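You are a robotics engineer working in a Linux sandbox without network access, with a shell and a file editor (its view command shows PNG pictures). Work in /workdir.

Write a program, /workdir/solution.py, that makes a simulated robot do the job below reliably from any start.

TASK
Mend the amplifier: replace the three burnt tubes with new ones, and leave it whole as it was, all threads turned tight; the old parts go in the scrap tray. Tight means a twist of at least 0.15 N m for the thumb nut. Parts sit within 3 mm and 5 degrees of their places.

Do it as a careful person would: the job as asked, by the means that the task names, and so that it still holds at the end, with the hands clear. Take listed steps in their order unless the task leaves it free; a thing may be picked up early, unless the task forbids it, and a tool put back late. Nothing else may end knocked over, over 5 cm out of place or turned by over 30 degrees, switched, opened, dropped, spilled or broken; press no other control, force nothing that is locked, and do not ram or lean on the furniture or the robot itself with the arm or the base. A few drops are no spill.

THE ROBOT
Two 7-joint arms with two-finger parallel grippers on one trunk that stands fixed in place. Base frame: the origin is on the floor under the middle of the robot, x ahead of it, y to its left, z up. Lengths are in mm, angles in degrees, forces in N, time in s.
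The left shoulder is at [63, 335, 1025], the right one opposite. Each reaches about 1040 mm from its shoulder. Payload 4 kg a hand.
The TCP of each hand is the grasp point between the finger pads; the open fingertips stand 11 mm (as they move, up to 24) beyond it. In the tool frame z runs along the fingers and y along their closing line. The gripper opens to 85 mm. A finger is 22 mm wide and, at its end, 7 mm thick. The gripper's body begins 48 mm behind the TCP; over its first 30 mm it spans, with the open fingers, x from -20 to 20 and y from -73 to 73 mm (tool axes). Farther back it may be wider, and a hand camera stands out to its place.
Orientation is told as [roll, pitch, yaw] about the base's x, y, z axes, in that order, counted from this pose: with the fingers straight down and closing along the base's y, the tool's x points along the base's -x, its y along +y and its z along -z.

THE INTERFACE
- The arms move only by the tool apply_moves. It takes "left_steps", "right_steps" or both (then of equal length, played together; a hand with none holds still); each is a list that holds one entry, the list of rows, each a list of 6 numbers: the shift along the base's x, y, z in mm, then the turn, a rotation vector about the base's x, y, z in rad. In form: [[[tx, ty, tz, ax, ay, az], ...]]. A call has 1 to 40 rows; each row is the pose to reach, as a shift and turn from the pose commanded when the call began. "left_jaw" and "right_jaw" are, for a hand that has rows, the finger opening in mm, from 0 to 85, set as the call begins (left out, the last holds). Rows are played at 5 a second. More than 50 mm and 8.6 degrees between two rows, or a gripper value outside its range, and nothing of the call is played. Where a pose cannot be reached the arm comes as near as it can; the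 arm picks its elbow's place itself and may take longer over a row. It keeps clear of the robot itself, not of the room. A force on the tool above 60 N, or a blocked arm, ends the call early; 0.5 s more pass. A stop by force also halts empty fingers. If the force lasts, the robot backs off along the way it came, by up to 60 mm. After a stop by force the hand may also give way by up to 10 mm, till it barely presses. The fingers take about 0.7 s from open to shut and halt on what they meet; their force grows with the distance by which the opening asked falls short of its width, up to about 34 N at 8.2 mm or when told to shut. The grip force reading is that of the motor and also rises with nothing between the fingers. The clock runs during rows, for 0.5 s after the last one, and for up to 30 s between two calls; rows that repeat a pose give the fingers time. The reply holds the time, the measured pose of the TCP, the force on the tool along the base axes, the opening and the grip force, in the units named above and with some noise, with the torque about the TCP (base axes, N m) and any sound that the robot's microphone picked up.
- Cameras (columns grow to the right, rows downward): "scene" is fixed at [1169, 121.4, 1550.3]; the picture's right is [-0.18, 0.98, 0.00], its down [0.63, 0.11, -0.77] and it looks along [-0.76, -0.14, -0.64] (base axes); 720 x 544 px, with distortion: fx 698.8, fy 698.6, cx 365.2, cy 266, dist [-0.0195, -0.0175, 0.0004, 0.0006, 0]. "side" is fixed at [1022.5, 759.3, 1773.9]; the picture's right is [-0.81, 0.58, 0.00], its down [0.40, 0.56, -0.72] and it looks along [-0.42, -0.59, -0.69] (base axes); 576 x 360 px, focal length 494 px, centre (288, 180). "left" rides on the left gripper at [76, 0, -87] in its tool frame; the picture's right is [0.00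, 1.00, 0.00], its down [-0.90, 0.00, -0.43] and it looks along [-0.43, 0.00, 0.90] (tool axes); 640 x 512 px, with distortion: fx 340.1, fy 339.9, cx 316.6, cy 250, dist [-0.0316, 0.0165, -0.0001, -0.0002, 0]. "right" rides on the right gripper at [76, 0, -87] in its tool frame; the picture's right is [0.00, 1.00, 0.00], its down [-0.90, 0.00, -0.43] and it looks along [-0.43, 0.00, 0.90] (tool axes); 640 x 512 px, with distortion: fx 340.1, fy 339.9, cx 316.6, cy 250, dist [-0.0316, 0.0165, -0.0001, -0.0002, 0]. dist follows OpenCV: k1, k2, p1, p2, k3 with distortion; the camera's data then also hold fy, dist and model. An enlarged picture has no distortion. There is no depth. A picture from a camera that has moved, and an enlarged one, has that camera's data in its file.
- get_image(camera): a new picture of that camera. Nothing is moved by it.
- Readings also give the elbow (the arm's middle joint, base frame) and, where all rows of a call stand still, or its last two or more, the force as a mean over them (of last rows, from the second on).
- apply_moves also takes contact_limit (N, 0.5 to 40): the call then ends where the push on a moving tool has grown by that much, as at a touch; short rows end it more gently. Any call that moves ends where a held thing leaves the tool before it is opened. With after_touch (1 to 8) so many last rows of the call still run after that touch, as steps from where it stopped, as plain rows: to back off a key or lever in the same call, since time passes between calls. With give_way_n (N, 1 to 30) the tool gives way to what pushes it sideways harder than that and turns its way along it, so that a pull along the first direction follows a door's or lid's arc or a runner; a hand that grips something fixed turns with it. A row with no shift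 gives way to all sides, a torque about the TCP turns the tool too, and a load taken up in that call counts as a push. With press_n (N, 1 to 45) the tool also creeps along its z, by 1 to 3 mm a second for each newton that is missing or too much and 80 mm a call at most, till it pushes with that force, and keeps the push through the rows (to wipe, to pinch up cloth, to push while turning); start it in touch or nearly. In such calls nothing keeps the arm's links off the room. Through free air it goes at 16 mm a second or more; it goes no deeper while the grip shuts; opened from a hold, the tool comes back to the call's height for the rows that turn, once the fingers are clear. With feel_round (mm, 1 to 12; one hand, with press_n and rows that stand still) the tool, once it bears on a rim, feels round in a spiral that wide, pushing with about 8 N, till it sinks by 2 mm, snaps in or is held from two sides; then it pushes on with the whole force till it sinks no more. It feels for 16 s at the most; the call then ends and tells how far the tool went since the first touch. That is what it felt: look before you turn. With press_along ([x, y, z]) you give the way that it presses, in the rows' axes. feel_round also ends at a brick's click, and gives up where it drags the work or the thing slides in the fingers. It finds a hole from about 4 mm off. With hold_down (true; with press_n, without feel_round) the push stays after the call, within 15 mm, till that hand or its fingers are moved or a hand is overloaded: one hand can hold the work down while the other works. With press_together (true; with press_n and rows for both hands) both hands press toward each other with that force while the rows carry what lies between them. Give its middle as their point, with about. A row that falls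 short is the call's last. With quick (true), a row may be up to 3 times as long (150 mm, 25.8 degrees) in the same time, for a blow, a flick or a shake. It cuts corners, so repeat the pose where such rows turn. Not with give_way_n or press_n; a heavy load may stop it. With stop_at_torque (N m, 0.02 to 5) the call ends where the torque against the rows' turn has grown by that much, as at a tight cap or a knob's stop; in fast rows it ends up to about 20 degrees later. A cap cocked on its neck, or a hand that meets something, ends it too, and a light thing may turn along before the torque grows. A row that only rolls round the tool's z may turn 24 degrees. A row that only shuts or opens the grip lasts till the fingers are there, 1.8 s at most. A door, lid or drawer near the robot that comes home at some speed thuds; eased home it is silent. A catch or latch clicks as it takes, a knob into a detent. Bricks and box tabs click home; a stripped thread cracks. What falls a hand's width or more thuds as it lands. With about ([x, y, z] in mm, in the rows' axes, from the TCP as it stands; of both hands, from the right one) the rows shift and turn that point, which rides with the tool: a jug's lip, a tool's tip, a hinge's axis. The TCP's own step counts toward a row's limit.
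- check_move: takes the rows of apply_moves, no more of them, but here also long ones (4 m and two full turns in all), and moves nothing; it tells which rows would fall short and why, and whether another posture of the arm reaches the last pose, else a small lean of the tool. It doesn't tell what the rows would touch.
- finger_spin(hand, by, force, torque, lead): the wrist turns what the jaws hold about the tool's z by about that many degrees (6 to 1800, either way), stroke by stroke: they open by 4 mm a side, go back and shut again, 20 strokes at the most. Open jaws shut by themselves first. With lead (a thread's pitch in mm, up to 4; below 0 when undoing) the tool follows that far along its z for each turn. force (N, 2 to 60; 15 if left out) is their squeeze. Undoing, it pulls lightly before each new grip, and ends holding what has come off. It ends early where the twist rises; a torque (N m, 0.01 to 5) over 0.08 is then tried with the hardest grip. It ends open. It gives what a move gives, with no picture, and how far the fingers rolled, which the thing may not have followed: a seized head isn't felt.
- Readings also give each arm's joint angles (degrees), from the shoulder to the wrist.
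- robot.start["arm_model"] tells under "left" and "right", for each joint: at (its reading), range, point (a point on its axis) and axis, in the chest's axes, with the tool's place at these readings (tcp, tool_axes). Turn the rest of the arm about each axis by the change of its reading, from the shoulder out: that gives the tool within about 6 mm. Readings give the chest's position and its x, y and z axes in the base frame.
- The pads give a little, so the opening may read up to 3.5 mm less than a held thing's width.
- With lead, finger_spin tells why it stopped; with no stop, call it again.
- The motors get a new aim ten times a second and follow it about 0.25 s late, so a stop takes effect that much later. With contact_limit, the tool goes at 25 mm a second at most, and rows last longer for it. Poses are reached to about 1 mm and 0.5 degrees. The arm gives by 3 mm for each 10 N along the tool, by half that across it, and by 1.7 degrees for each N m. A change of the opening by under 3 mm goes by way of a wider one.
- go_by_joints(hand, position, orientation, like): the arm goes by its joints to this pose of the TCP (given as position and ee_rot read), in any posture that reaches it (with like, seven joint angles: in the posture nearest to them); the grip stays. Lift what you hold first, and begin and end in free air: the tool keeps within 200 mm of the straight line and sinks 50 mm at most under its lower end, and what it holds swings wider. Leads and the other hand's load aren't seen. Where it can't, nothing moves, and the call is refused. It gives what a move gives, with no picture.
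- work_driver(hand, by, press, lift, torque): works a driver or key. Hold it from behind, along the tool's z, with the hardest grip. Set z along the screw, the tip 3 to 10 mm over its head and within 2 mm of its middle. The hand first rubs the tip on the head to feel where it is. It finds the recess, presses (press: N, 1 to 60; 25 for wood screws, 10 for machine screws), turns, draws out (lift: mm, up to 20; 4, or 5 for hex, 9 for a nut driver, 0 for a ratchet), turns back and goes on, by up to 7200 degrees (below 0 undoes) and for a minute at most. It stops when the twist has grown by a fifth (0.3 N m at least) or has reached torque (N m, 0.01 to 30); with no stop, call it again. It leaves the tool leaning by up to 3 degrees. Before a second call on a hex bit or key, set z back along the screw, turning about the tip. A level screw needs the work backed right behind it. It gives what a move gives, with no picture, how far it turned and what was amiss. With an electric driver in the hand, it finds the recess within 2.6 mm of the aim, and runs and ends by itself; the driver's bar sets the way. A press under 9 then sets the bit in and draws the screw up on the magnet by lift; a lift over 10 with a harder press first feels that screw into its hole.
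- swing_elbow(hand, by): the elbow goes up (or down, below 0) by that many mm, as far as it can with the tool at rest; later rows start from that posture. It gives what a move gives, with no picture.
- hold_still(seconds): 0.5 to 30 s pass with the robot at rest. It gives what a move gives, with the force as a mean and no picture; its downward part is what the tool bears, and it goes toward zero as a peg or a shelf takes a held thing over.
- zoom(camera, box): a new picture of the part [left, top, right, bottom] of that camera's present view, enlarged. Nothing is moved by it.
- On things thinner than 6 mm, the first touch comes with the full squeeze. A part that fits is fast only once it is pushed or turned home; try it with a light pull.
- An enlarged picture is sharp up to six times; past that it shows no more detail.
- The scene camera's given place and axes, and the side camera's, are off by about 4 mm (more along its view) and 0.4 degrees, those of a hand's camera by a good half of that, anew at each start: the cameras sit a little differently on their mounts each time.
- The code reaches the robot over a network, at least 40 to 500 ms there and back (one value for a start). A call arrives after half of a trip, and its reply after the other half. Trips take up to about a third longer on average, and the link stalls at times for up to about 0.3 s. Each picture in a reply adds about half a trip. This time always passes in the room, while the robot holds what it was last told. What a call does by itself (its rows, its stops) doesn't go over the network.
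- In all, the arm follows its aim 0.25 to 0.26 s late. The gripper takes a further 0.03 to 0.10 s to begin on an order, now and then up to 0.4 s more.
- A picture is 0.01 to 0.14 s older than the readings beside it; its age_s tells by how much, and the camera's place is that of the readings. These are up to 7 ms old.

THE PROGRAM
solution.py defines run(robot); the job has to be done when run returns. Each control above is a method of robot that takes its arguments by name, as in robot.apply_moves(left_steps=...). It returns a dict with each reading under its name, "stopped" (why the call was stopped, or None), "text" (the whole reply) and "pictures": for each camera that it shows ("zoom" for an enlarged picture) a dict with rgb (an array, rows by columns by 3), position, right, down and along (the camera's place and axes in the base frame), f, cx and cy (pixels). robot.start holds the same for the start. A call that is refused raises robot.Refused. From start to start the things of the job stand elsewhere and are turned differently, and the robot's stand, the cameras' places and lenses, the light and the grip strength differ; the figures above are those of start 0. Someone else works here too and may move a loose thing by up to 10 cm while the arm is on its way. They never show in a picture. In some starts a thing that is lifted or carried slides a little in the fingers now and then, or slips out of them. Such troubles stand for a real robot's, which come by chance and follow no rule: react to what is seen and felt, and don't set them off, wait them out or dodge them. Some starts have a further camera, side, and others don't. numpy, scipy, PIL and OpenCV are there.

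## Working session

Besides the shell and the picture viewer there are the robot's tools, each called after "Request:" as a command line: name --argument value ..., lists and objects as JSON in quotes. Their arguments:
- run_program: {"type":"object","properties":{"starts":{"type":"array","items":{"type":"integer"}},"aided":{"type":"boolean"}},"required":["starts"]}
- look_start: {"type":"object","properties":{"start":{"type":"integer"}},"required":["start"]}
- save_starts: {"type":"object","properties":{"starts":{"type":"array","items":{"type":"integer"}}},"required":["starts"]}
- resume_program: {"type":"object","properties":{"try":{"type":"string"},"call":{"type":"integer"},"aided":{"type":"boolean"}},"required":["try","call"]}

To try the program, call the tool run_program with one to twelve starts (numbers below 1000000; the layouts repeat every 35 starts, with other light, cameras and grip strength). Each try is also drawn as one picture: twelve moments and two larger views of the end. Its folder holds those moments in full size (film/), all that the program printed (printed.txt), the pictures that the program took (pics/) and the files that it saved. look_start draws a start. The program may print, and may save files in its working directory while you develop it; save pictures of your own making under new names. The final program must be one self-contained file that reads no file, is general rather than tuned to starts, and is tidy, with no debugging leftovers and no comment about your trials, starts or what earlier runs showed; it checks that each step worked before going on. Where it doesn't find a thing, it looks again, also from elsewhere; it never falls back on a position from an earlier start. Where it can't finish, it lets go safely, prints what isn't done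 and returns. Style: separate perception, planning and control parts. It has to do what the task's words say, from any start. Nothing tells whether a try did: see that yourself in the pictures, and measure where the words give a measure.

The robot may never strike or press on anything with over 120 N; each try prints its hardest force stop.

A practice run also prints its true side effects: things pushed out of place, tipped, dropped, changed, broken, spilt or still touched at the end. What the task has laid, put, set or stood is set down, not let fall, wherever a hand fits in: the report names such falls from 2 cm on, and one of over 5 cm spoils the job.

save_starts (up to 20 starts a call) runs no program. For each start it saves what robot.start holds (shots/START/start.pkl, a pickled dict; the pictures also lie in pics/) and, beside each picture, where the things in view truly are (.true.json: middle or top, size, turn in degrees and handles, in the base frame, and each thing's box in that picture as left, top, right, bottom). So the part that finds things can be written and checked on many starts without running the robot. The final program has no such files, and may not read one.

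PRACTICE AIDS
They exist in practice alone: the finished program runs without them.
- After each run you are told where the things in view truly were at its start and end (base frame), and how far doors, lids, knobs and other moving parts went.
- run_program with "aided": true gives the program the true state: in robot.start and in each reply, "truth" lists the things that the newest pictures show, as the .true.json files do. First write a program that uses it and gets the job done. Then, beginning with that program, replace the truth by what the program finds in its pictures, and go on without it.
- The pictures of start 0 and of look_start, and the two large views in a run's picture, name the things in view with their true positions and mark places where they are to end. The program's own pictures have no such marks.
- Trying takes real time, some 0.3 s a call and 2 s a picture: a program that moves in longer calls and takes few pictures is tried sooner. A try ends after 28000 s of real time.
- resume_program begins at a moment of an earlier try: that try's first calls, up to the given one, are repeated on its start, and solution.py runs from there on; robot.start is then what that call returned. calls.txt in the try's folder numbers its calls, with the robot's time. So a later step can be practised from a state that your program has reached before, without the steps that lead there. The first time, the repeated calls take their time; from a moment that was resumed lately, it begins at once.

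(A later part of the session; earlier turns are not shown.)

```bash
cd /workdir; cat src/40_kin.py src/42_plan.py
```

```text
# ======================================================================================
# Planning
# ======================================================================================

class Kinematics:
    """An arm as ball, hinge and ball joint, measured from the robot's own model of it."""

    ELBOW_SWINGS = (20.0, 35.0, 5.0, 50.0, 65.0)

    def __init__(self, model, chest):
        axes, points = np.array(model["axis"], float), np.array(model["point"], float)
        self.limits = np.array(model["range"], float)
        self.shoulder = chest.point([points[0][0], points[0][1], points[1][2]])
        self.outward = np.sign(self.shoulder[1])
        self.upper = abs((points[3] - points[1]) @ axes[2])
        self.fore = abs((points[5] - points[3]) @ axes[4])
        self.hand = np.linalg.norm(np.array(model["tcp"]) - points[5])
        straighten, self.signs = np.eye(3), np.ones(7)
        for i, (axis, reading) in enumerate(zip(axes, model["at"])):
            self.signs[i] = np.sign((straighten @ axis)[1 if i % 2 else 2])
            straighten = straighten @ spin(axis, -reading)
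        self.flange = straighten @ np.array(model["tool_axes"], float).T

    def wrist(self, pose):
        return pose.p - self.hand * pose.axis

    def slack(self, pose):
        """How much farther the wrist could go from the shoulder."""
        return self.upper + self.fore - np.linalg.norm(self.wrist(pose) - self.shoulder)

    def tool_rotation(self, joints):
        R = np.eye(3)
        for i, angle in enumerate(np.asarray(joints) * self.signs):
            R = R @ spin([0, 1, 0] if i % 2 else UP, angle)
        return R @ self.flange

    def solve(self, pose, swing):
        """Joint angles with the elbow swung outward by this angle from its highest place."""
        line = self.wrist(pose) - self.shoulder
        span = min(np.linalg.norm(line), self.upper + self.fore - 0.5)
        line = unit(line)
        high = unit(UP - line * line[2])
        aside = np.cos(np.radians(swing)) * high + np.sin(np.radians(swing)) * self.outward * np.cross(high, line)
        along = (span ** 2 + self.upper ** 2 - self.fore ** 2) / (2 * span)
        elbow = along * line + np.sqrt(max(self.upper ** 2 - along ** 2, 0.0)) * aside
        upper, fore, hinge = unit(elbow), unit(span * line - elbow), np.cross(aside, line)
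        first = np.column_stack([np.cross(hinge, upper), hinge, upper])
        last = np.column_stack([np.cross(hinge, fore), hinge, fore]).T @ pose.R @ self.flange.T
        angles = self._ball(first) + [angle_between(upper, fore)] + self._ball(last)
        return np.array(angles) * self.signs

    @staticmethod
    def _ball(R):
        return list(np.degrees([np.arctan2(R[1, 2], R[0, 2]), np.arccos(np.clip(R[2, 2], -1, 1)),
                                np.arctan2(R[2, 1], -R[2, 0])]))

    def margin(self, joints):
        """Degrees that are left to the nearest joint limit, or to a straight wrist."""
        room = np.minimum(joints - self.limits[:, 0], self.limits[:, 1] - joints)
        return min(np.delete(room, 3).min(), self.limits[3, 1] - joints[3], abs(joints[5]) - 5.0)

    def posture(self, poses):
        """The elbow swing that suits all these poses best: (margin, joints at the first pose)."""
        best = None
        for rank, swing in enumerate(self.ELBOW_SWINGS):
            joints = [self.solve(pose, swing) for pose in poses]
            margin = min(self.margin(q) for q in joints)
            if best is None or min(margin, 25.0) - 2 * rank > best[0]:
                best = (min(margin, 25.0) - 2 * rank, margin, joints[0])
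            if margin > 23.0:
                break
        return best[1], best[2]

    def comfort(self, poses):
        """Above zero where the arm can take all these poses; the larger, the easier."""
        slack = min(self.slack(pose) for pose in poses) - 8.0
        return slack if slack < 0 else min(slack / 2, self.posture(poses)[0] - 5.0, self.roll_margin(poses[0]) - 3.0)

    def roll_margin(self, pose):
        """Degrees that are left to the last joint, wherever the arm chooses to put its elbow."""
        first, second = (self.solve(pose, swing)[6] for swing in (0.0, 45.0))
        return self.limits[6, 1] - max(abs(first), abs(first + wrapped(second - first)))

    def within_reach(self, pose):
        """The pose, with the hand tipped toward the shoulder as far as is needed to reach it."""
        axis = np.cross(pose.axis, pose.p - self.shoulder)
        for tip in np.arange(0.0, 40.0, 2.0):
            tipped = Pose(pose.p, spin(axis, tip) @ pose.R)
            if self.slack(tipped) > 14.0:
                break
        return tipped

    def winding(self, start, goal, roll_now, other_way=False):
        """Waypoints on a straight line that turn the way round that the wrist's range should allow, or the other way."""
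        first, last = self.posture([start])[1], self.posture([goal])[1]
        first[6] += 360.0 * round((roll_now - first[6]) / 360.0)
        swing = turn_onto(start.axis, goal.axis)
        roll = np.degrees(rotvec(goal.R @ (swing @ start.R).T) @ goal.axis)
        turns = [self.tool_rotation(first + (last - first) * share) for share in np.linspace(0, 1, 9)]
        expected = sum(np.degrees(rotvec(b @ a.T) @ b[:, 2]) for a, b in zip(turns, turns[1:]))
        roll += 360.0 * round((expected - roll) / 360.0)
        roll -= 360.0 * np.sign(roll) * other_way
        count = int(max(abs(roll) / 25.0, start.gap(goal)[0] / 40.0, angle_between(start.axis, goal.axis) / 12.0)) + 1
        return [Pose(start.p + (goal.p - start.p) * s, from_rotvec(rotvec(swing) * s) @ start.R @ yawed(roll * s))
                for s in np.arange(count + 1) / count]


class Hold:
    """A way to hold a thing: a point of it lies between the pads, so deep beyond the TCP."""

    def __init__(self, point, yaw, lean, depth, cost):
        R = tool_axes(yaw, lean)
        self.grip, self.cost = Pose(np.array(point, float) - R[:, 2] * depth, R).inverse(), cost


def holds_of(shape):
    if shape is NUT:
        return [Hold([0, 0, 8.7], 0, lean, FINGER_TIP - (6.7 - 11 * abs(np.sin(np.radians(lean)))) / np.cos(np.radians(lean)), cost)
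                for lean, cost in ((0, 0), (8, 2), (-8, 2), (16, 4), (-16, 4))]
    if shape is GUARD:
        return [Hold([0, along, -5.5], yaw, lean, depth, abs(along) / 12 + cost) for along in (0, -25, 25) for yaw in (-90, 90)
                for lean, depth, cost in ((-15, 10, 0), (0, 10, 0.3), (15, 10, 0.6), (-25, 10, 1), (0, 17.5, 4))]
    kind = shape.kind
    holds = [Hold([0, 0, kind.length - 14], 0, lean, 11, cost)
             for lean, cost in ((12, 0), (20, 0.3), (5, 0.6), (28, 0.9), (-4, 2), (-12, 3), (-20, 4), (-28, 5))]
    for lean, cost in ((45, 3), (55, 3.3), (36, 3.6), (65, 4), (-65, 5), (78, 4.5), (-78, 4.5), (90, 4.5), (-90, 4.5), (105, 5), (-105, 5)):
        below_axis = (kind.radius - 2.2 - 11 * abs(np.cos(np.radians(lean)))) / abs(np.sin(np.radians(lean)))
        holds.append(Hold([0, 0, kind.length - 11 - kind.radius], 0, lean, FINGER_TIP - below_axis, cost))
    return holds


def width_of(shape):
    """How wide a thing is where it is held."""
    return 2 * shape.kind.radius if shape.kind else shape.high[0] - shape.low[0]


def turns_of(shape, pose):
    """The turns about its own axis that leave a thing looking the same; a lying one gets a level turn."""
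    if not shape.round:
        return [Pose([0, 0, 0])]
    first = bearing(pose.R[2]) if abs(pose.axis[2]) < 0.98 else 0.0
    return [Pose([0, 0, 0], yawed(first + turn)) for turn in range(0, 360, 15)]


class Goal:
    """Where a thing may go: a pose in the axes of the thing that takes it up, or on the bench."""

    def __init__(self, base, pose, cost=0.0):
        self.base, self.pose, self.cost = base, pose, cost

    def world(self, scene):
        return scene[self.base].pose @ self.pose if self.base else self.pose


class Stance:
    """The hand at a thing: the tool's pose, how far the fingers open there, and the thing's goal or own pose."""

    def __init__(self, tool, jaw, goal, cost):
        self.tool, self.jaw, self.goal, self.cost = tool, jaw, goal, cost


@functools.lru_cache(maxsize=None)
def hand_shape(opening):
    return Shape("hand", gripper(opening) + [Box((-50, 50), (-50, 50), (-340, -230))], [NO_EDGES])


@functools.lru_cache(maxsize=None)
def hand_cloud(opening):
    """Points on the hand, the room that each needs, and where each box's points begin."""
    boxes = hand_shape(opening).solids
    fingers = [box.high[2] > -30 for box in boxes]
    skins = [box.skin(4.5 if finger else 8.0 if box.high[2] > -130 else 16.0) for box, finger in zip(boxes, fingers)]
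    counts = [len(skin) for skin in skins]
    return np.vstack(skins), np.repeat(np.where(fingers, 1.2, 4.0), counts), np.cumsum([0] + counts[:-1])


def look_pose(target, distance, yaw, elevation):
    """The tool's pose for a look at the target, which then lies above the fingers in the picture."""
    R = tool_axes(yaw, 56.5 - elevation)
    sight = heading(yaw) * np.cos(np.radians(elevation)) - UP * np.sin(np.radians(elevation))
    return Pose(target - sight * distance - R @ CAMERA_ON_TOOL.p, R)


def eye_of(tool):
    return tool.point(CAMERA_ON_TOOL.p)


class Planner:
    """Chooses holds, places, routes and viewpoints that suit the arm and keep clear of the scene."""

    OVER_ALL_TUBES = 100.0

    def __init__(self, scene):
        self.scene = scene

    # ---- Room and comfort

    def tightness(self, tool, opening, things):
        """What it costs that the hand comes down to this pose close by these things; infinite where it would touch."""
        points, needs, starts = hand_cloud(round(opening))
        points = tool.point(points)
        lack = max(0.0, self.scene.level - (points[:, 2] - needs).min())
        lack = max(lack, 4 - Thing(hand_shape(round(opening)), tool).distance(self.scene[AMPLIFIER].pose.point(POST_POINTS)).min())
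        room, swept = np.full(len(points), 8.0), points + UP * np.array([0, 30, 60, 90])[:, None, None]
        for thing in things:
            near = np.nonzero(within(swept, thing.middle - thing.shape.extent - 12, thing.middle + thing.shape.extent + 12))
            np.minimum.at(room, near[1], thing.distance(swept[near], 12.0) - needs[near[1]])
            lack = max(lack, -room.min())
            if lack > 2.0:
                return np.inf
        clutter = np.maximum(self.scene.relief.top(points) + needs - points[:, 2], 0)
        return np.sum((1 - np.minimum.reduceat(room, starts) / 8) ** 2) + 6 * lack + 0.12 * np.mean(np.sort(clutter)[-12:])

    def stance(self, arm, shape, grip, goal, budget):
        """The hand at a thing that is at this goal; None where that costs more than the budget."""
        thing = Thing(shape, goal.world(self.scene))
        tool, width, others = thing.pose @ grip.inverse(), width_of(shape), self.scene.without(shape)
        comfort = arm.comfort([tool, arm.within_reach(tool.raised(40))])
        cost = goal.cost + self.slant_cost(tool) + 3 * max(0.0, 1 - comfort / 22) ** 2
        if comfort < 0 or cost > budget:
            return None
        cost += 0.5 * self.tightness(tool, width, others) + 3 * hidden(thing.skin(12.0), eye_of(tool.raised(30)), others).mean()
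        if cost > budget:
            return None
        tight, jaw = min((self.tightness(tool, jaw, others + [thing]), jaw) for jaw in (width + 18, width + 9))
        return Stance(tool, jaw, goal, cost + tight) if cost + tight < budget else None

    @staticmethod
    def slant_cost(tool):
        return (angle_between(tool.axis, -UP) / 55) ** 2

    def best_stance(self, arm, shape, grip, goals, budget=30.0):
        options = []
        for goal in goals:
            pose = goal.world(self.scene)
            for turn in turns_of(shape, pose):
                tool = pose @ turn @ grip.inverse()
                if tool.axis[2] < 0.1 and arm.slack(tool) > 8:
                    options.append((goal.cost + self.slant_cost(tool), Goal(goal.base, goal.pose @ turn, goal.cost)))
        best, patience = None, 60
        for least, goal in sorted(options, key=lambda option: option[0]):
            patience -= best is not None
            if least > budget or patience < 0:
                break
            stance = self.stance(arm, shape, grip, goal, budget)
            if stance:
                best, budget = stance, stance.cost - 0.15
        return best

    def transfer(self, arms, thing, holds, goals, budget=30.0):
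        """The best way to take a thing to one of the goals: (arm, hold, stance at the thing), or None.

        arms maps each arm that may do it to the cost of using it.
        """
        best = None
        for hold, (arm, cost) in itertools.product(sorted(holds, key=lambda hold: hold.cost), arms.items()):
            left = budget - hold.cost - cost
            pick = self.best_stance(arm, thing.shape, hold.grip, [Goal(None, thing.pose)], left)
            place = pick and self.best_stance(arm, thing.shape, hold.grip, goals, left - pick.cost)
            if place:
                best, budget = (arm, hold, pick), hold.cost + cost + pick.cost + place.cost - 0.3
        return best

    # ---- Routes

    def clearance(self, tool, opening, load):
        """How far the hand and its load keep from all things, up to 15 mm."""
        movers = [Thing(hand_shape(round(opening)), tool)] + ([Thing(load.shape, tool @ load.pose)] if load else [])
        lowest = min(mover.skin(12.0)[:, 2].min() for mover in movers)
        points = np.vstack([NO_EDGES[:, :3]] + [thing.skin() for thing in self.scene.things.values()])
        points = points[points[:, 2] > lowest - 15]
        return min([lowest - self.scene.level - self.OVER_ALL_TUBES + 15] + [mover.distance(points).min(initial=15.0) for mover in movers])

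    def route(self, arm, start, goal, opening, load, *winding):
        """Waypoints that go straight up, across at the lowest height that is clear, and straight down."""
        low, high = sorted((start.p[2], goal.p[2]))
        for z in np.arange(low, high + 260, 20.0):
            ends = [pose if pose.p[2] >= z else arm.within_reach(pose.at_height(z)) for pose in (start, goal)]
            across = [arm.within_reach(pose) for pose in arm.winding(*ends, *winding)[1:-1]]
            poses = [ends[0], *across, ends[1]]
            if all(self.clearance(a.toward(b, share), opening, load) > 14 for a, b in zip(poses, poses[1:]) for share in (0, 0.33, 0.67, 1)):
                break
        return [ends[0], *across, ends[1], goal]

    def hover(self, arm, tool, thing, carried):
        """The lowest pose over a stance from which the camera has a clear view of the thing."""
        others, points = self.scene.without(thing.shape), thing.skin(12.0)
        lowest = (points if carried else tool.point([[0, 0, FINGER_TIP]]))[:, 2].min()
        first = max(32.0 if carried else 55.0, self.scene.level + self.OVER_ALL_TUBES - 20 * carried - lowest)
        poses = [arm.within_reach(tool.raised(first + more)) for more in (0, 20, 40, 60, 80)]
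        shown = [(pose @ tool.inverse()).point(points) if carried else points for pose in poses]
        hid = [hidden(seen, eye_of(pose), others).mean() + 0.02 * i for i, (pose, seen) in enumerate(zip(poses, shown))]
        return poses[int(np.argmin(hid))]

    # ---- Viewpoints

    def vantage(self, arm, target, distance, taken, others, load, yaws=range(0, 360, 30)):
        """A pose for a look at the target from another side than those taken, or None."""
        options = []
        for yaw, elevation, far in itertools.product(yaws, (50, 62, 75, 90, 105, 118), (1.0, 1.25)):
            pose = look_pose(target, distance * far, yaw, elevation)
            if arm.slack(pose) > 14 and eye_of(pose)[0] < REACH_AHEAD:
                apart = min([angle_between(eye_of(pose) - target, eye - target) for eye in taken] + [48.0])
                options.append((apart / 12 - abs(abs(elevation - 90) - 26) / 15 - 3 * far - self.slant_cost(pose), pose))
        around = target + 14 * np.vstack([np.eye(3), -np.eye(3)[:2]])
        best = (-np.inf, None)
        for merit, pose in sorted(options, key=lambda option: -option[0]):
            if merit < best[0] + 0.1:
                break
            comfort = arm.comfort([pose])
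            if comfort > 6 and self.clearance(pose, 85, load) > 14:
                merit -= max(0.0, 1 - comfort / 25) + 6 * hidden(around, eye_of(pose), others).mean()
                best = max(best, (merit, pose), key=lambda option: option[0])
        return best[1]

    # ---- Goals

    def room_for(self, thing, base=None):
        """How far a thing would be from all others but its base, up to 40 mm."""
        points = thing.skin()
        return min([40.0] + [other.distance(points, 40.0).min() for other in self.scene.without(thing.shape, base)])

    def tray_goals(self, shape):
        """A tube leans with its pins on the floor of the tray, so that it has hardly any way to tip."""
        goals = []
        for yaw, lane, back in itertools.product(range(0, 360, 90), (-46, -23, 0, 23, 46), (12, 36)):
            start = Pose([0, 0, TRAY_FLOOR], yawed(yaw)) @ Pose([-min(back + shape.kind.length - 70, 50), lane, 0])
            flat = start @ Pose([0, 0, shape.high[0]], spin([0, 1, 0], 90))
            room = self.room_for(Thing(shape, self.scene[TRAY].pose @ flat), TRAY)
            for tilt, cost in ((62, 0.0), (52, 0.6), (42, 2.0)):
                turned = spin([0, 1, 0], tilt)
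                leaning = start @ Pose([0, 0, resting(shape, turned, 0).p[2]], turned)
                goals.append(Goal(TRAY, leaning, cost + 0.02 * (46 - abs(lane)) + 8 * max(0.0, 1 - room / 16)))
        return sorted(goals, key=lambda goal: goal.cost)[:48]

    def bench_goals(self, shape, near, turns):
        """Bare places of the bench near a point, for a thing that rests in one of these turns."""
        goals, relief = [], self.scene.relief
        spots = relief.points[::15, ::15][relief.free[::15, ::15] > 20] * [1, 1, 0]
        for rest, spot in itertools.product([resting(shape, R, self.scene.level) for R in turns], spots):
            thing = Thing(shape, rest.shifted(spot))
            bare = relief.bare_around(thing.skin(12.0))
            room = min(bare, self.room_for(thing)) if bare > 12 else 0.0
            if room > 12:
                cost = np.linalg.norm((spot - near)[:2]) / 150 + 4 * (1 - room / 40) + abs(spot[0] - HANDY_X) / 80
                goals.append(Goal(None, thing.pose, cost))
        return sorted(goals, key=lambda goal: goal.cost)[:12]

    def nut_rests(self):
        """The nut waits between the transformers, or on the bench."""
        between = [Goal(AMPLIFIER, Pose([back, 0, CHASSIS_LEVEL])) for back in (60, 68)]
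        return between + self.bench_goals(NUT, self.scene[AMPLIFIER].pose.point([-110, 0, 0]), [np.eye(3)])

    def places_aside(self, shape, near):
        """Lists of goals at which a thing can be left for a while, the best list first."""
        if not shape.kind:
            yield self.nut_rests() if shape is NUT else GUARD_RESTS
        yield self.bench_goals(shape, near, [np.eye(3)] if shape.round else [yawed(0), yawed(90)])
        if shape.kind:
            yield self.bench_goals(shape, near, [yawed(yaw) @ spin([0, 1, 0], 90) for yaw in range(0, 360, 60)])


REACH_AHEAD, HANDY_X = 840.0, 630.0


def seat(along):
    return Pose([0, along, SEAT_LEVEL])


POST_POINTS = np.array([[0, u, z] for u, top in POSTS for z in np.arange(top - 2, CHASSIS_LEVEL, -6)], float)
GUARD_SEAT, NUT_SEAT = Pose([0, 0, GUARD_LEVEL]), Pose([0, 0, GUARD_LEVEL])
# The guard waits on the transformers, a little askew so that one of its flanges stands on each.
GUARD_RESTS = [Goal(AMPLIFIER, Pose([72, 0, TRANSFORMER_LEVEL + 11], yawed(turn)), cost) for turn, cost in ((-7.5, 0), (7.5, 3))]
```

```bash
cd /workdir; cat src/50_hand.py src/52_look.py
```

```text
# ======================================================================================
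# Control
# ======================================================================================

class Trouble(Exception):
    """A step did not work out; the message says what is wrong."""


class Astray(Trouble):
    """A thing is not where it was believed to be; near is where to look for it first."""

    def __init__(self, shape, near):
        super().__init__(f"the {shape.name} is not where it should be")
        self.shape, self.near = shape, near


class Missing(Trouble):
    """A thing was looked for all over the bench in vain."""


class Hand:
    """One arm with its gripper and camera. Its load is a thing in the tool's axes."""

    ROW_SECONDS, MAX_ROWS = 0.2, 40

    def __init__(self, robot, name, readings):
        self.robot, self.name, self.readings = robot, name, readings
        chest = Pose(readings["chest position"], np.array(readings["chest axes"], float).T)
        self.arm = Kinematics(readings["arm_model"][name], chest)
        self.mount, self.load = Mount(), None

    def call(self, control, **arguments):
        try:
            reply = getattr(self.robot, control)(**arguments)
        except self.robot.Refused as refusal:
            raise Trouble(f"the {self.name} arm refused {control}: {refusal}") from refusal
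        self.readings.update({key: value for key, value in reply.items() if key.startswith(("left_", "right_"))})
        return reply

    # ---- Senses

    def reading(self, key):
        return np.array(self.readings[f"{self.name}_{key}"], float)

    @property
    def pose(self):
        turn = Rotation.from_euler("xyz", self.reading("ee_rot"), degrees=True).as_matrix()
        return Pose(self.reading("position") + self.mount.bias, turn @ TOOL_DOWN)

    @property
    def opening(self):
        return float(self.reading("opening"))

    @property
    def bent_backward(self):
        """Whether the first joint has turned away from the hand, so that the second one has to bend back."""
        first, second = self.reading("joint angles")[:2]
        return abs(first) > 70 and second < 0 and not self.load

    def carried(self):
        return Thing(self.load.shape, self.pose @ self.load.pose)

    def force(self):
        """The force on the tool at rest, as a mean."""
        self.call("hold_still", seconds=0.5)
        return self.reading("ft_force")

    def picture(self, box=None):
        reply = self.call("zoom", camera=self.name, box=[float(v) for v in box]) if box else self.call("get_image", camera=self.name)
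        return View(next(iter(reply["pictures"].values())), self.mount, self.opening)

    def look(self, target, size):
        """A picture that shows about this many mm round the target."""
        x, y, depth = (self.pose @ CAMERA_ON_TOOL).local(target)
        half = max(44.0, FOCAL_LENGTH * size / 2 / max(depth, 1.0)) * np.array([1.25, 1.0])
        if half[1] > 215:
            return self.picture()
        centre = np.clip(PICTURE_SIZE / 2 + FOCAL_LENGTH * np.array([x, y]) / depth, half, PICTURE_SIZE - half)
        return self.picture([*(centre - half), *(centre + half)])

    # ---- Moves

    def steps(self, origin, poses):
        """The rows that lead from the origin through these poses."""
        rows, before = [], np.zeros(3)
        for pose in poses:
            turn = rotvec(pose.R @ origin.R.T)
            before = min(turn, turn - 2 * np.pi * unit(turn), key=lambda way: np.linalg.norm(way - before))
            rows.append([float(v) for v in (*(pose.p - origin.p), *before)])
        return {f"{self.name}_steps": [rows]}

    def play(self, origin, poses, jaw=None, **options):
        """One call of rows. Gives why it was stopped, or None, and notices a load that has gone."""
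        if jaw is not None:
            options[f"{self.name}_jaw"] = float(np.clip(jaw, 0, 85))
        stopped = self.call("apply_moves", **self.steps(origin, poses), **options)["stopped"]
        if self.load and stopped:
            self.force()
        if self.load and self.opening < 0.6 * width_of(self.load.shape):
            lost, self.load = self.carried(), None
            raise Astray(lost.shape, lost.middle)
        return stopped

    def stay(self, jaw=None, **options):
        return self.play(self.pose, [self.pose] * 2, jaw, **options)

    def sample(self, waypoints, speed, turn_speed):
        """Poses, one a row, along straight pieces through the waypoints; the ends are eased."""
        points, times = [self.pose, *waypoints], [0.0]
            distance, angle = a.gap(b)
            times.append(times[-1] + max(distance / speed, angle / turn_speed, 1e-6))
        full = int(np.ceil(times[-1] / self.ROW_SECONDS))
        steps = np.array([0.5] + [1.0] * (full - 1) + [0.5, 0.2]) if full > 1 else np.array([0.7, 0.3])
        poses = []
        for t in np.cumsum(steps) / steps.sum() * times[-1]:
            i = min(int(np.searchsorted(times, t)), len(times) - 1)
            poses.append(points[i - 1].toward(points[i], (t - times[i - 1]) / (times[i] - times[i - 1])))
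        return poses

    def glide(self, *waypoints, jaw=None, speed=150.0, turn_speed=38.0, **options):
        """Go through the waypoints. Gives why the move was stopped, or None."""
        poses, origin = self.sample(waypoints, speed, turn_speed), self.pose
        while poses:
            count = 1
            while count < min(len(poses), self.MAX_ROWS) and origin.gap(poses[count])[1] < 170.0:
                count += 1
            part, poses = poses[:count], poses[count:]
            stopped = self.play(origin, part, jaw, **options)
            if stopped:
                return stopped
            if np.any(np.array(self.pose.gap(part[-1])) > (15.0, 5.0)):
                return "the arm fell short"
            origin, jaw = part[-1], None
        return None

    def feel(self, *waypoints, speed=25.0, limit=5.0):
        """Go slowly, and stop at a touch. Gives whether there was one."""
        return bool(self.glide(*waypoints, speed=speed, turn_speed=15.0, contact_limit=limit))

    def settle(self, pose):
        """Take out what is left of the way to a pose."""
        for _ in range(3):
            if max(self.pose.gap(pose)) < 0.35 or self.feel(pose):
                break

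    def feel_round(self, radius, push):
        self.stay(press_n=push, feel_round=radius, press_along=[0, 0, -1])

    def rise(self, height, speed=60.0):
        self.glide(self.pose.raised(min(height, 22.0)), self.arm.within_reach(self.pose.raised(height)), speed=speed)

    def can_follow(self, waypoints):
        return "every row is in reach" in self.call("check_move", **self.steps(self.pose, waypoints[-self.MAX_ROWS:]))["text"]

    def jump(self, pose):
        """Go by the joints, through free air, into the posture that suits the pose best."""
        angles = Rotation.from_matrix(pose.R @ TOOL_DOWN).as_euler("xyz", degrees=True)
        goal = dict(hand=self.name, position=[float(v) for v in pose.p - self.mount.bias], orientation=[float(v) for v in angles])
        try:
            self.call("go_by_joints", **goal, like=[float(v) for v in self.arm.posture([pose])[1]])
        except Trouble:
            self.call("go_by_joints", **goal)


class Crew:
    """The two hands. While one is at work over the bench, the other waits at its side."""

    def __init__(self, robot, planner):
        readings = dict(robot.start)
        self.right, self.left = self.hands = [Hand(robot, name, readings) for name in ("right", "left")]
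        self.planner, self.parked = planner, set()

    def holder_of(self, shape):
        return next((hand for hand in self.hands if hand.load and hand.load.shape is shape), None)

    def travel(self, hand, goal, then=(), jaw=None):
        """Take a hand through free air to a pose from which it can go on through the poses to come."""
        for other in self.hands:
            if other is not hand:
                self.park(other)
        self.parked.discard(hand)
        self.go(hand, goal, then, jaw)

    def park(self, hand):
        if hand not in self.parked:
            self.go(hand, self.berth(hand, tool_axes(50 * hand.arm.outward)))
            self.parked.add(hand)

    @staticmethod
    def berth(hand, R):
        return Pose(hand.arm.shoulder + [400, 230 * hand.arm.outward, 80], turn_onto(R[:, 2], -UP) @ R)

    def route(self, hand, goal, jaw=None, other_way=False):
        opening = max(hand.opening, jaw or 0.0)
        return self.planner.route(hand.arm, hand.pose, goal, opening, hand.load, hand.reading("joint angles")[6], other_way)

    def open_route(self, hand, goal, then, jaw):
        """A route that the arm can follow from its present posture, or None."""
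        ways = (self.route(hand, goal, jaw, other_way) for other_way in (False, True))
        return next((way for way in ways if hand.can_follow([*way, *then])), None)

    def change_posture(self, hand, goal):
        """At its berth, the arm takes a posture that suits the goal."""
        hand.glide(*self.route(hand, self.berth(hand, hand.pose.R)))
        if hand.pose.p[2] < self.planner.scene.level + 260:
            raise Trouble(f"the {hand.name} arm cannot rise")
        hand.jump(self.berth(hand, goal.R))

    def go(self, hand, goal, then=(), jaw=None):
        if hand.bent_backward:
            with contextlib.suppress(Trouble):
                self.change_posture(hand, goal)
        way = self.open_route(hand, goal, then, jaw)
        if not way:
            self.change_posture(hand, goal)
            way = self.open_route(hand, goal, then, jaw)
        stopped = hand.glide(*way, jaw=jaw) if way else "there is no way for it"
        if stopped:
            raise Trouble(f"the {hand.name} arm did not get to its place: {stopped}")


class Lookout:
    """Takes the hands' cameras round the bench and keeps the scene up to date."""

    # A camera's place (x, y, z), the tool's yaw and its lean; y counts from the shoulder or from the stud.
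    OVERLOOKS = [(420, -35, 1230, 10, 10), (400, -275, 1230, -20, 10)]
    SCANS = {"right": [(650, -200, 1130, 75, 20)],
             "left": [(420, 430, 1110, 15, 18), (420, 230, 1110, 5, 18), (660, 330, 1120, -80, 10),
                      (620, 540, 1110, -90, 10), (620, 170, 1130, 90, 10)]}
    HALVES = ([0, 20, 330, 284], [310, 20, 640, 284])

    def __init__(self, crew, planner):
        self.crew, self.planner, self.scene = crew, planner, planner.scene
        self.sought, self.hard_to_see = {}, set()

    # ---- The first look round

    def stand_at(self, hand, x, y, z, yaw, lean):
        R = tool_axes(yaw, lean)
        pose = Pose([x, y, z] - R @ CAMERA_ON_TOOL.p, R)
        for _ in range(15):
            if hand.arm.comfort([pose]) < 3:
                pose = pose.shifted(15 * unit((hand.arm.shoulder - pose.p) * [1, 1, 0]))
        self.reaches(hand, pose)

    def overlook(self, hand):
        views, side = [], hand.arm.outward
        for x, y, z, yaw, lean in self.OVERLOOKS:
            self.stand_at(hand, x, hand.arm.shoulder[1] + side * y, z, side * yaw, lean)
            views.append(hand.picture())
        return views

    def circle(self, hand, guard):
        """Views of the guard with the hand turned four ways."""
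        views = []
        for yaw in guard.pose.yaw + hand.arm.outward * np.array([90, 0, -90, 180]):
            poses = (self.planner.vantage(hand.arm, guard.pose.p, 200, [], [], hand.load, [yaw + off]) for off in (0, 20, -20, 40, -40))
            if any(pose and self.reaches(hand, pose) for pose in poses):
                hand.force()
                views.append(hand.picture())
        return views

    def spot_guard(self):
        """The guard is the easiest thing to find. Gives it, and the hand that saw it with its far and near views."""
        far = []
        for hand in self.crew.hands:
            far += self.overlook(hand)
            plan = Floorplan(far, (400, -400), (820, 400))
            for levels in ((0,), (-32, -24, -16, -8, 8, 16, 24, 32)):
                tops = [self.scene.level + level + GUARD_LEVEL for level in levels]
                for guess in plan.search(GUARD, [Pose([0, 0, z], yawed(yaw)) for z in tops for yaw in range(-60, 61, 3)], 2, 40.0):
                    self.scene.put(Thing(AMPLIFIER, self.scene.put(guess).pose @ GUARD_SEAT.inverse()))
                    near = self.circle(hand, guess)
                    guard = calibrate(hand.mount, guess, near, [], known=False)
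                    if guard.support > PLAIN_TO_SEE:
                        return guard, hand, far, near
                    hand.mount.error = Pose([0, 0, 0])
        self.scene.things.clear()
        raise Missing("the amplifier was not found")

    def survey(self):
        """Find the things of the job, and learn how each camera sits on its hand."""
        for hand in self.crew.hands:
            hand.mount = Mount()
        guard, first, far, near = self.spot_guard()
        self.place_amplifier(guard, near)
        sharp = []
        for hand in sorted(self.crew.hands, key=lambda hand: hand is not first):
            near = near if hand is first else self.circle(hand, guard)
            for x, y, z, yaw, lean in self.SCANS[hand.name]:
                self.stand_at(hand, x, guard.pose.p[1] + y, z, yaw, lean)
                far.append(hand.picture())
                sharp += [hand.picture(box) for box in self.HALVES]
            seen = calibrate(hand.mount, guard, near, [view for view in far + sharp if view.mount is hand.mount], hand is not first)
            if seen.support < PLAIN_TO_SEE:
                raise Trouble(f"the {hand.name} camera does not agree with itself about the guard")
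            if hand is first:
                guard = seen
                self.place_amplifier(guard, near)
            hand.mount.bias = guard.pose.p - seen.pose.p
        self.read_bench(far, sharp)

    def place_amplifier(self, guard, views):
        self.scene.level = guard.pose.p[2] - GUARD_LEVEL
        ways = [Thing(AMPLIFIER, guard.pose @ Pose([0, 0, 0], yawed(yaw)) @ GUARD_SEAT.inverse()) for yaw in (0, 180)]
        base = max(ways, key=lambda way: fit(way, views, (1, 1, 0, 0, 0, 1), (1.5, 1), others=[guard]).support)
        self.scene.put(base)
        for shape, pose in [(GUARD, GUARD_SEAT), (NUT, NUT_SEAT), (RECTIFIER.burnt, seat(RECTIFIER_SOCKET)), (POWER.burnt, seat(POWER_SOCKET)),
                            *zip((SOUND_PREAMP.new, PREAMP.burnt), map(seat, PREAMP_SOCKETS))]:
            self.scene.put(Thing(shape, base.pose @ pose))

    def read_bench(self, far, sharp):
        scene, y = self.scene, self.scene[AMPLIFIER].pose.p[1]
        plan = Floorplan(far, (400, y - 440), (900, y + 620), scene.without())
        bench = plan.lattice(scene.level, 2)[18:90]
        for hand in self.crew.hands:
            hand.mount.learn_wood(np.vstack([view.colours(bench)[view.sees(bench)] for view in far if view.mount is hand.mount]))
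        scene.relief = Relief(plan, scene.level)
        for shape in (TRAY, HOLDER):
            found = best_of(find(shape, plan, far + sharp, [scene.level], scene.without()))
            if found and found.support > LIKELY:
                scene.put(found)
            elif shape is TRAY:
                self.sought[shape] = []
        levels = [scene.level] + [scene.level + 14.0] * (HOLDER in scene)
        for kind in KINDS:
            leads = find(kind.new, plan, sharp, levels, scene.without())
            self.sought[kind.new] = [lead.middle for lead in leads]
            if leads and leads[0].support > LIKELY:
                scene.put(leads[0])
        for shape in (AMPLIFIER, TRAY, HOLDER):
            if shape in scene:
                scene.relief.erase(scene[shape])
        for view in far + sharp:
            view.release()

    # ---- Looking again

    def around(self, point, size, distance, count, others):
        """Views of a place from several sides, by the hand that is better placed for it."""
        def bother(hand):
            return np.linalg.norm(point - hand.arm.shoulder) + 70 * (hand in self.crew.parked) + 150 * bool(hand.load)

        views, eyes = [], []
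        for hand in sorted(self.crew.hands, key=bother):
            for _ in range(count + 2):
                pose = len(views) < count and self.planner.vantage(hand.arm, point, distance, eyes, others, hand.load)
                if pose:
                    eyes.append(eye_of(pose))
                    if self.reaches(hand, pose):
                        views.append(hand.look(point, size))
        return views

    def reaches(self, hand, pose):
        """Go to a viewpoint; gives whether the arm got there."""
        try:
            self.crew.travel(hand, pose)
        except Astray:
            raise
        except Trouble:
            return False
        return True

    def search(self, shape, point, size, distance):
        """Where a shape may be round this point, best first."""
        others = self.scene.without(shape, *(rider.shape for rider in self.scene.riders(shape)))
        views = self.around(point, size, distance, 3, others)
        plan = Floorplan(views, point - size / 2, point + size / 2, others)
        levels = self.scene.levels_near(point, size / 2) if shape.round or shape is GUARD else [self.scene.level]
        found = find(self.scene.looks_of(shape)[0], plan, views, levels, others, thorough=True) if views else []
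        return [Thing(shape, thing.pose, thing.support) for thing in found]

    def leads_to(self, shape):
        """The places to look at closely: those that are suspected, then what a wider and wider search turns up."""
        suspected = self.sought[shape]
        yield from suspected
        centre = suspected[0] if suspected else self.scene[AMPLIFIER].middle
        y = self.scene[AMPLIFIER].pose.p[1]
        tiles = [np.array([x, y + dy, self.scene.level + 25]) for x in (550, 730) for dy in range(-330, 551, 220)]
        tiles.sort(key=lambda tile: np.linalg.norm(tile - centre))
        for tile in [np.r_[centre[:2], self.scene.level + 35]] * bool(suspected) + tiles:
            yield from (lead.middle for lead in self.search(shape, tile, 270 + 2 * shape.extent, 290)[:3])

    def make_sure(self, shape):
        """If a thing is being sought, find it."""
        if shape not in self.sought:
            return self.scene[shape]
        for point in self.leads_to(shape):
            found = best_of(self.search(shape, point, 90 + 2 * shape.extent, 200 + shape.extent / 2))
            if found and found.support > SURE_FROM_NEAR:
                if shape in self.scene and self.scene[shape].overlaps(found) and self.scene[shape].support < 0:
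                    self.hard_to_see.add(shape)
                del self.sought[shape]
                self.scene.relief.erase(found)
                return self.scene.move(found)
        self.scene.drop(shape)
        raise Missing(f"the {shape.name} was not found")

    def recheck(self, hand, shape):
        """Look at a thing from where the hand is, and correct its place."""
        thing, (looks, parts) = self.scene[shape], self.scene.looks_of(shape)
        others = self.scene.without(shape, *parts) + ([hand.carried()] if hand.load else [])
        seen = confirm(Thing(looks, thing.pose), hand.look(thing.middle, 2 * shape.extent + 30), others)
        if seen.support > STILL_THERE:
            self.hard_to_see.discard(shape)
            self.scene.move(Thing(shape, seen.pose, seen.support))
        elif shape not in self.hard_to_see:
            thing.support = -1.0
            raise Astray(shape, thing.middle)

    def check_load(self, hand):
        """Look at what the hand holds, and correct how it sits between the fingers."""
        load = hand.carried()
        view = hand.look(load.middle, 2 * load.shape.extent + 25)
        seen = find_in_hand(Thing(load.shape, view.tool @ hand.load.pose), view, self.scene.without())
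        if seen.support > LIKELY:
            hand.load = Thing(load.shape, view.tool.inverse() @ seen.pose)

    def measure(self, hand, shape):
        """Where a part sits on the amplifier, with its height and tilt, seen from two sides."""
        thing, others = self.scene[shape], self.scene.without(shape)
        views = self.around(thing.middle, 2 * shape.extent + 40, 190, 2, others)
        guesses = [Thing(shape, thing.pose.raised(z)) for z in (0, 4, 8)]
        return best_of(fit(guess, views, (3, 3, 4, 4, 4, 2), (3, 2, 1.5, 1, 0.7), others=others) for guess in guesses)

    def tell_preamps_apart(self):
        """Of the two small tubes, the one with the white top is burnt."""
        pair = [self.scene[SOUND_PREAMP.new], self.scene[PREAMP.burnt]]
        others = self.scene.without(*(tube.shape for tube in pair))
        views = self.around((pair[0].middle + pair[1].middle) / 2 + 20 * UP, 110, 200, 2, others)
        sound, burnt = (cap_brightness(tube, views, others) for tube in pair)
        if not abs(sound - burnt) > 0.1 * max(sound, burnt):
            raise Trouble("it cannot be told which preamp tube is burnt")
        if sound > burnt:
            for tube, other in zip(pair, pair[::-1]):
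                self.scene.put(Thing(tube.shape, other.pose))

    def review_tray(self):
        """Old tubes roll about in the tray; see where they have come to rest."""
        tray = self.scene[TRAY]
        scrap = [thing.shape for thing in self.scene.riders(TRAY) if thing.shape.kind]
        views = self.around(tray.middle, 220, 250, 2, self.scene.without(TRAY, *scrap))
        self.scene.put(best_of([tray, refine(tray, views, self.scene.without(TRAY))]))
        plan = Floorplan(views, tray.middle - 110, tray.middle + 110)
        for count, shape in enumerate(scrap):
            others = self.scene.without(*scrap[count:])
            found = best_of(find(shape, plan, views, [self.scene.level + TRAY_FLOOR], others))
            if found and self.scene.is_on(found, TRAY):
                self.scene.put(found)
```

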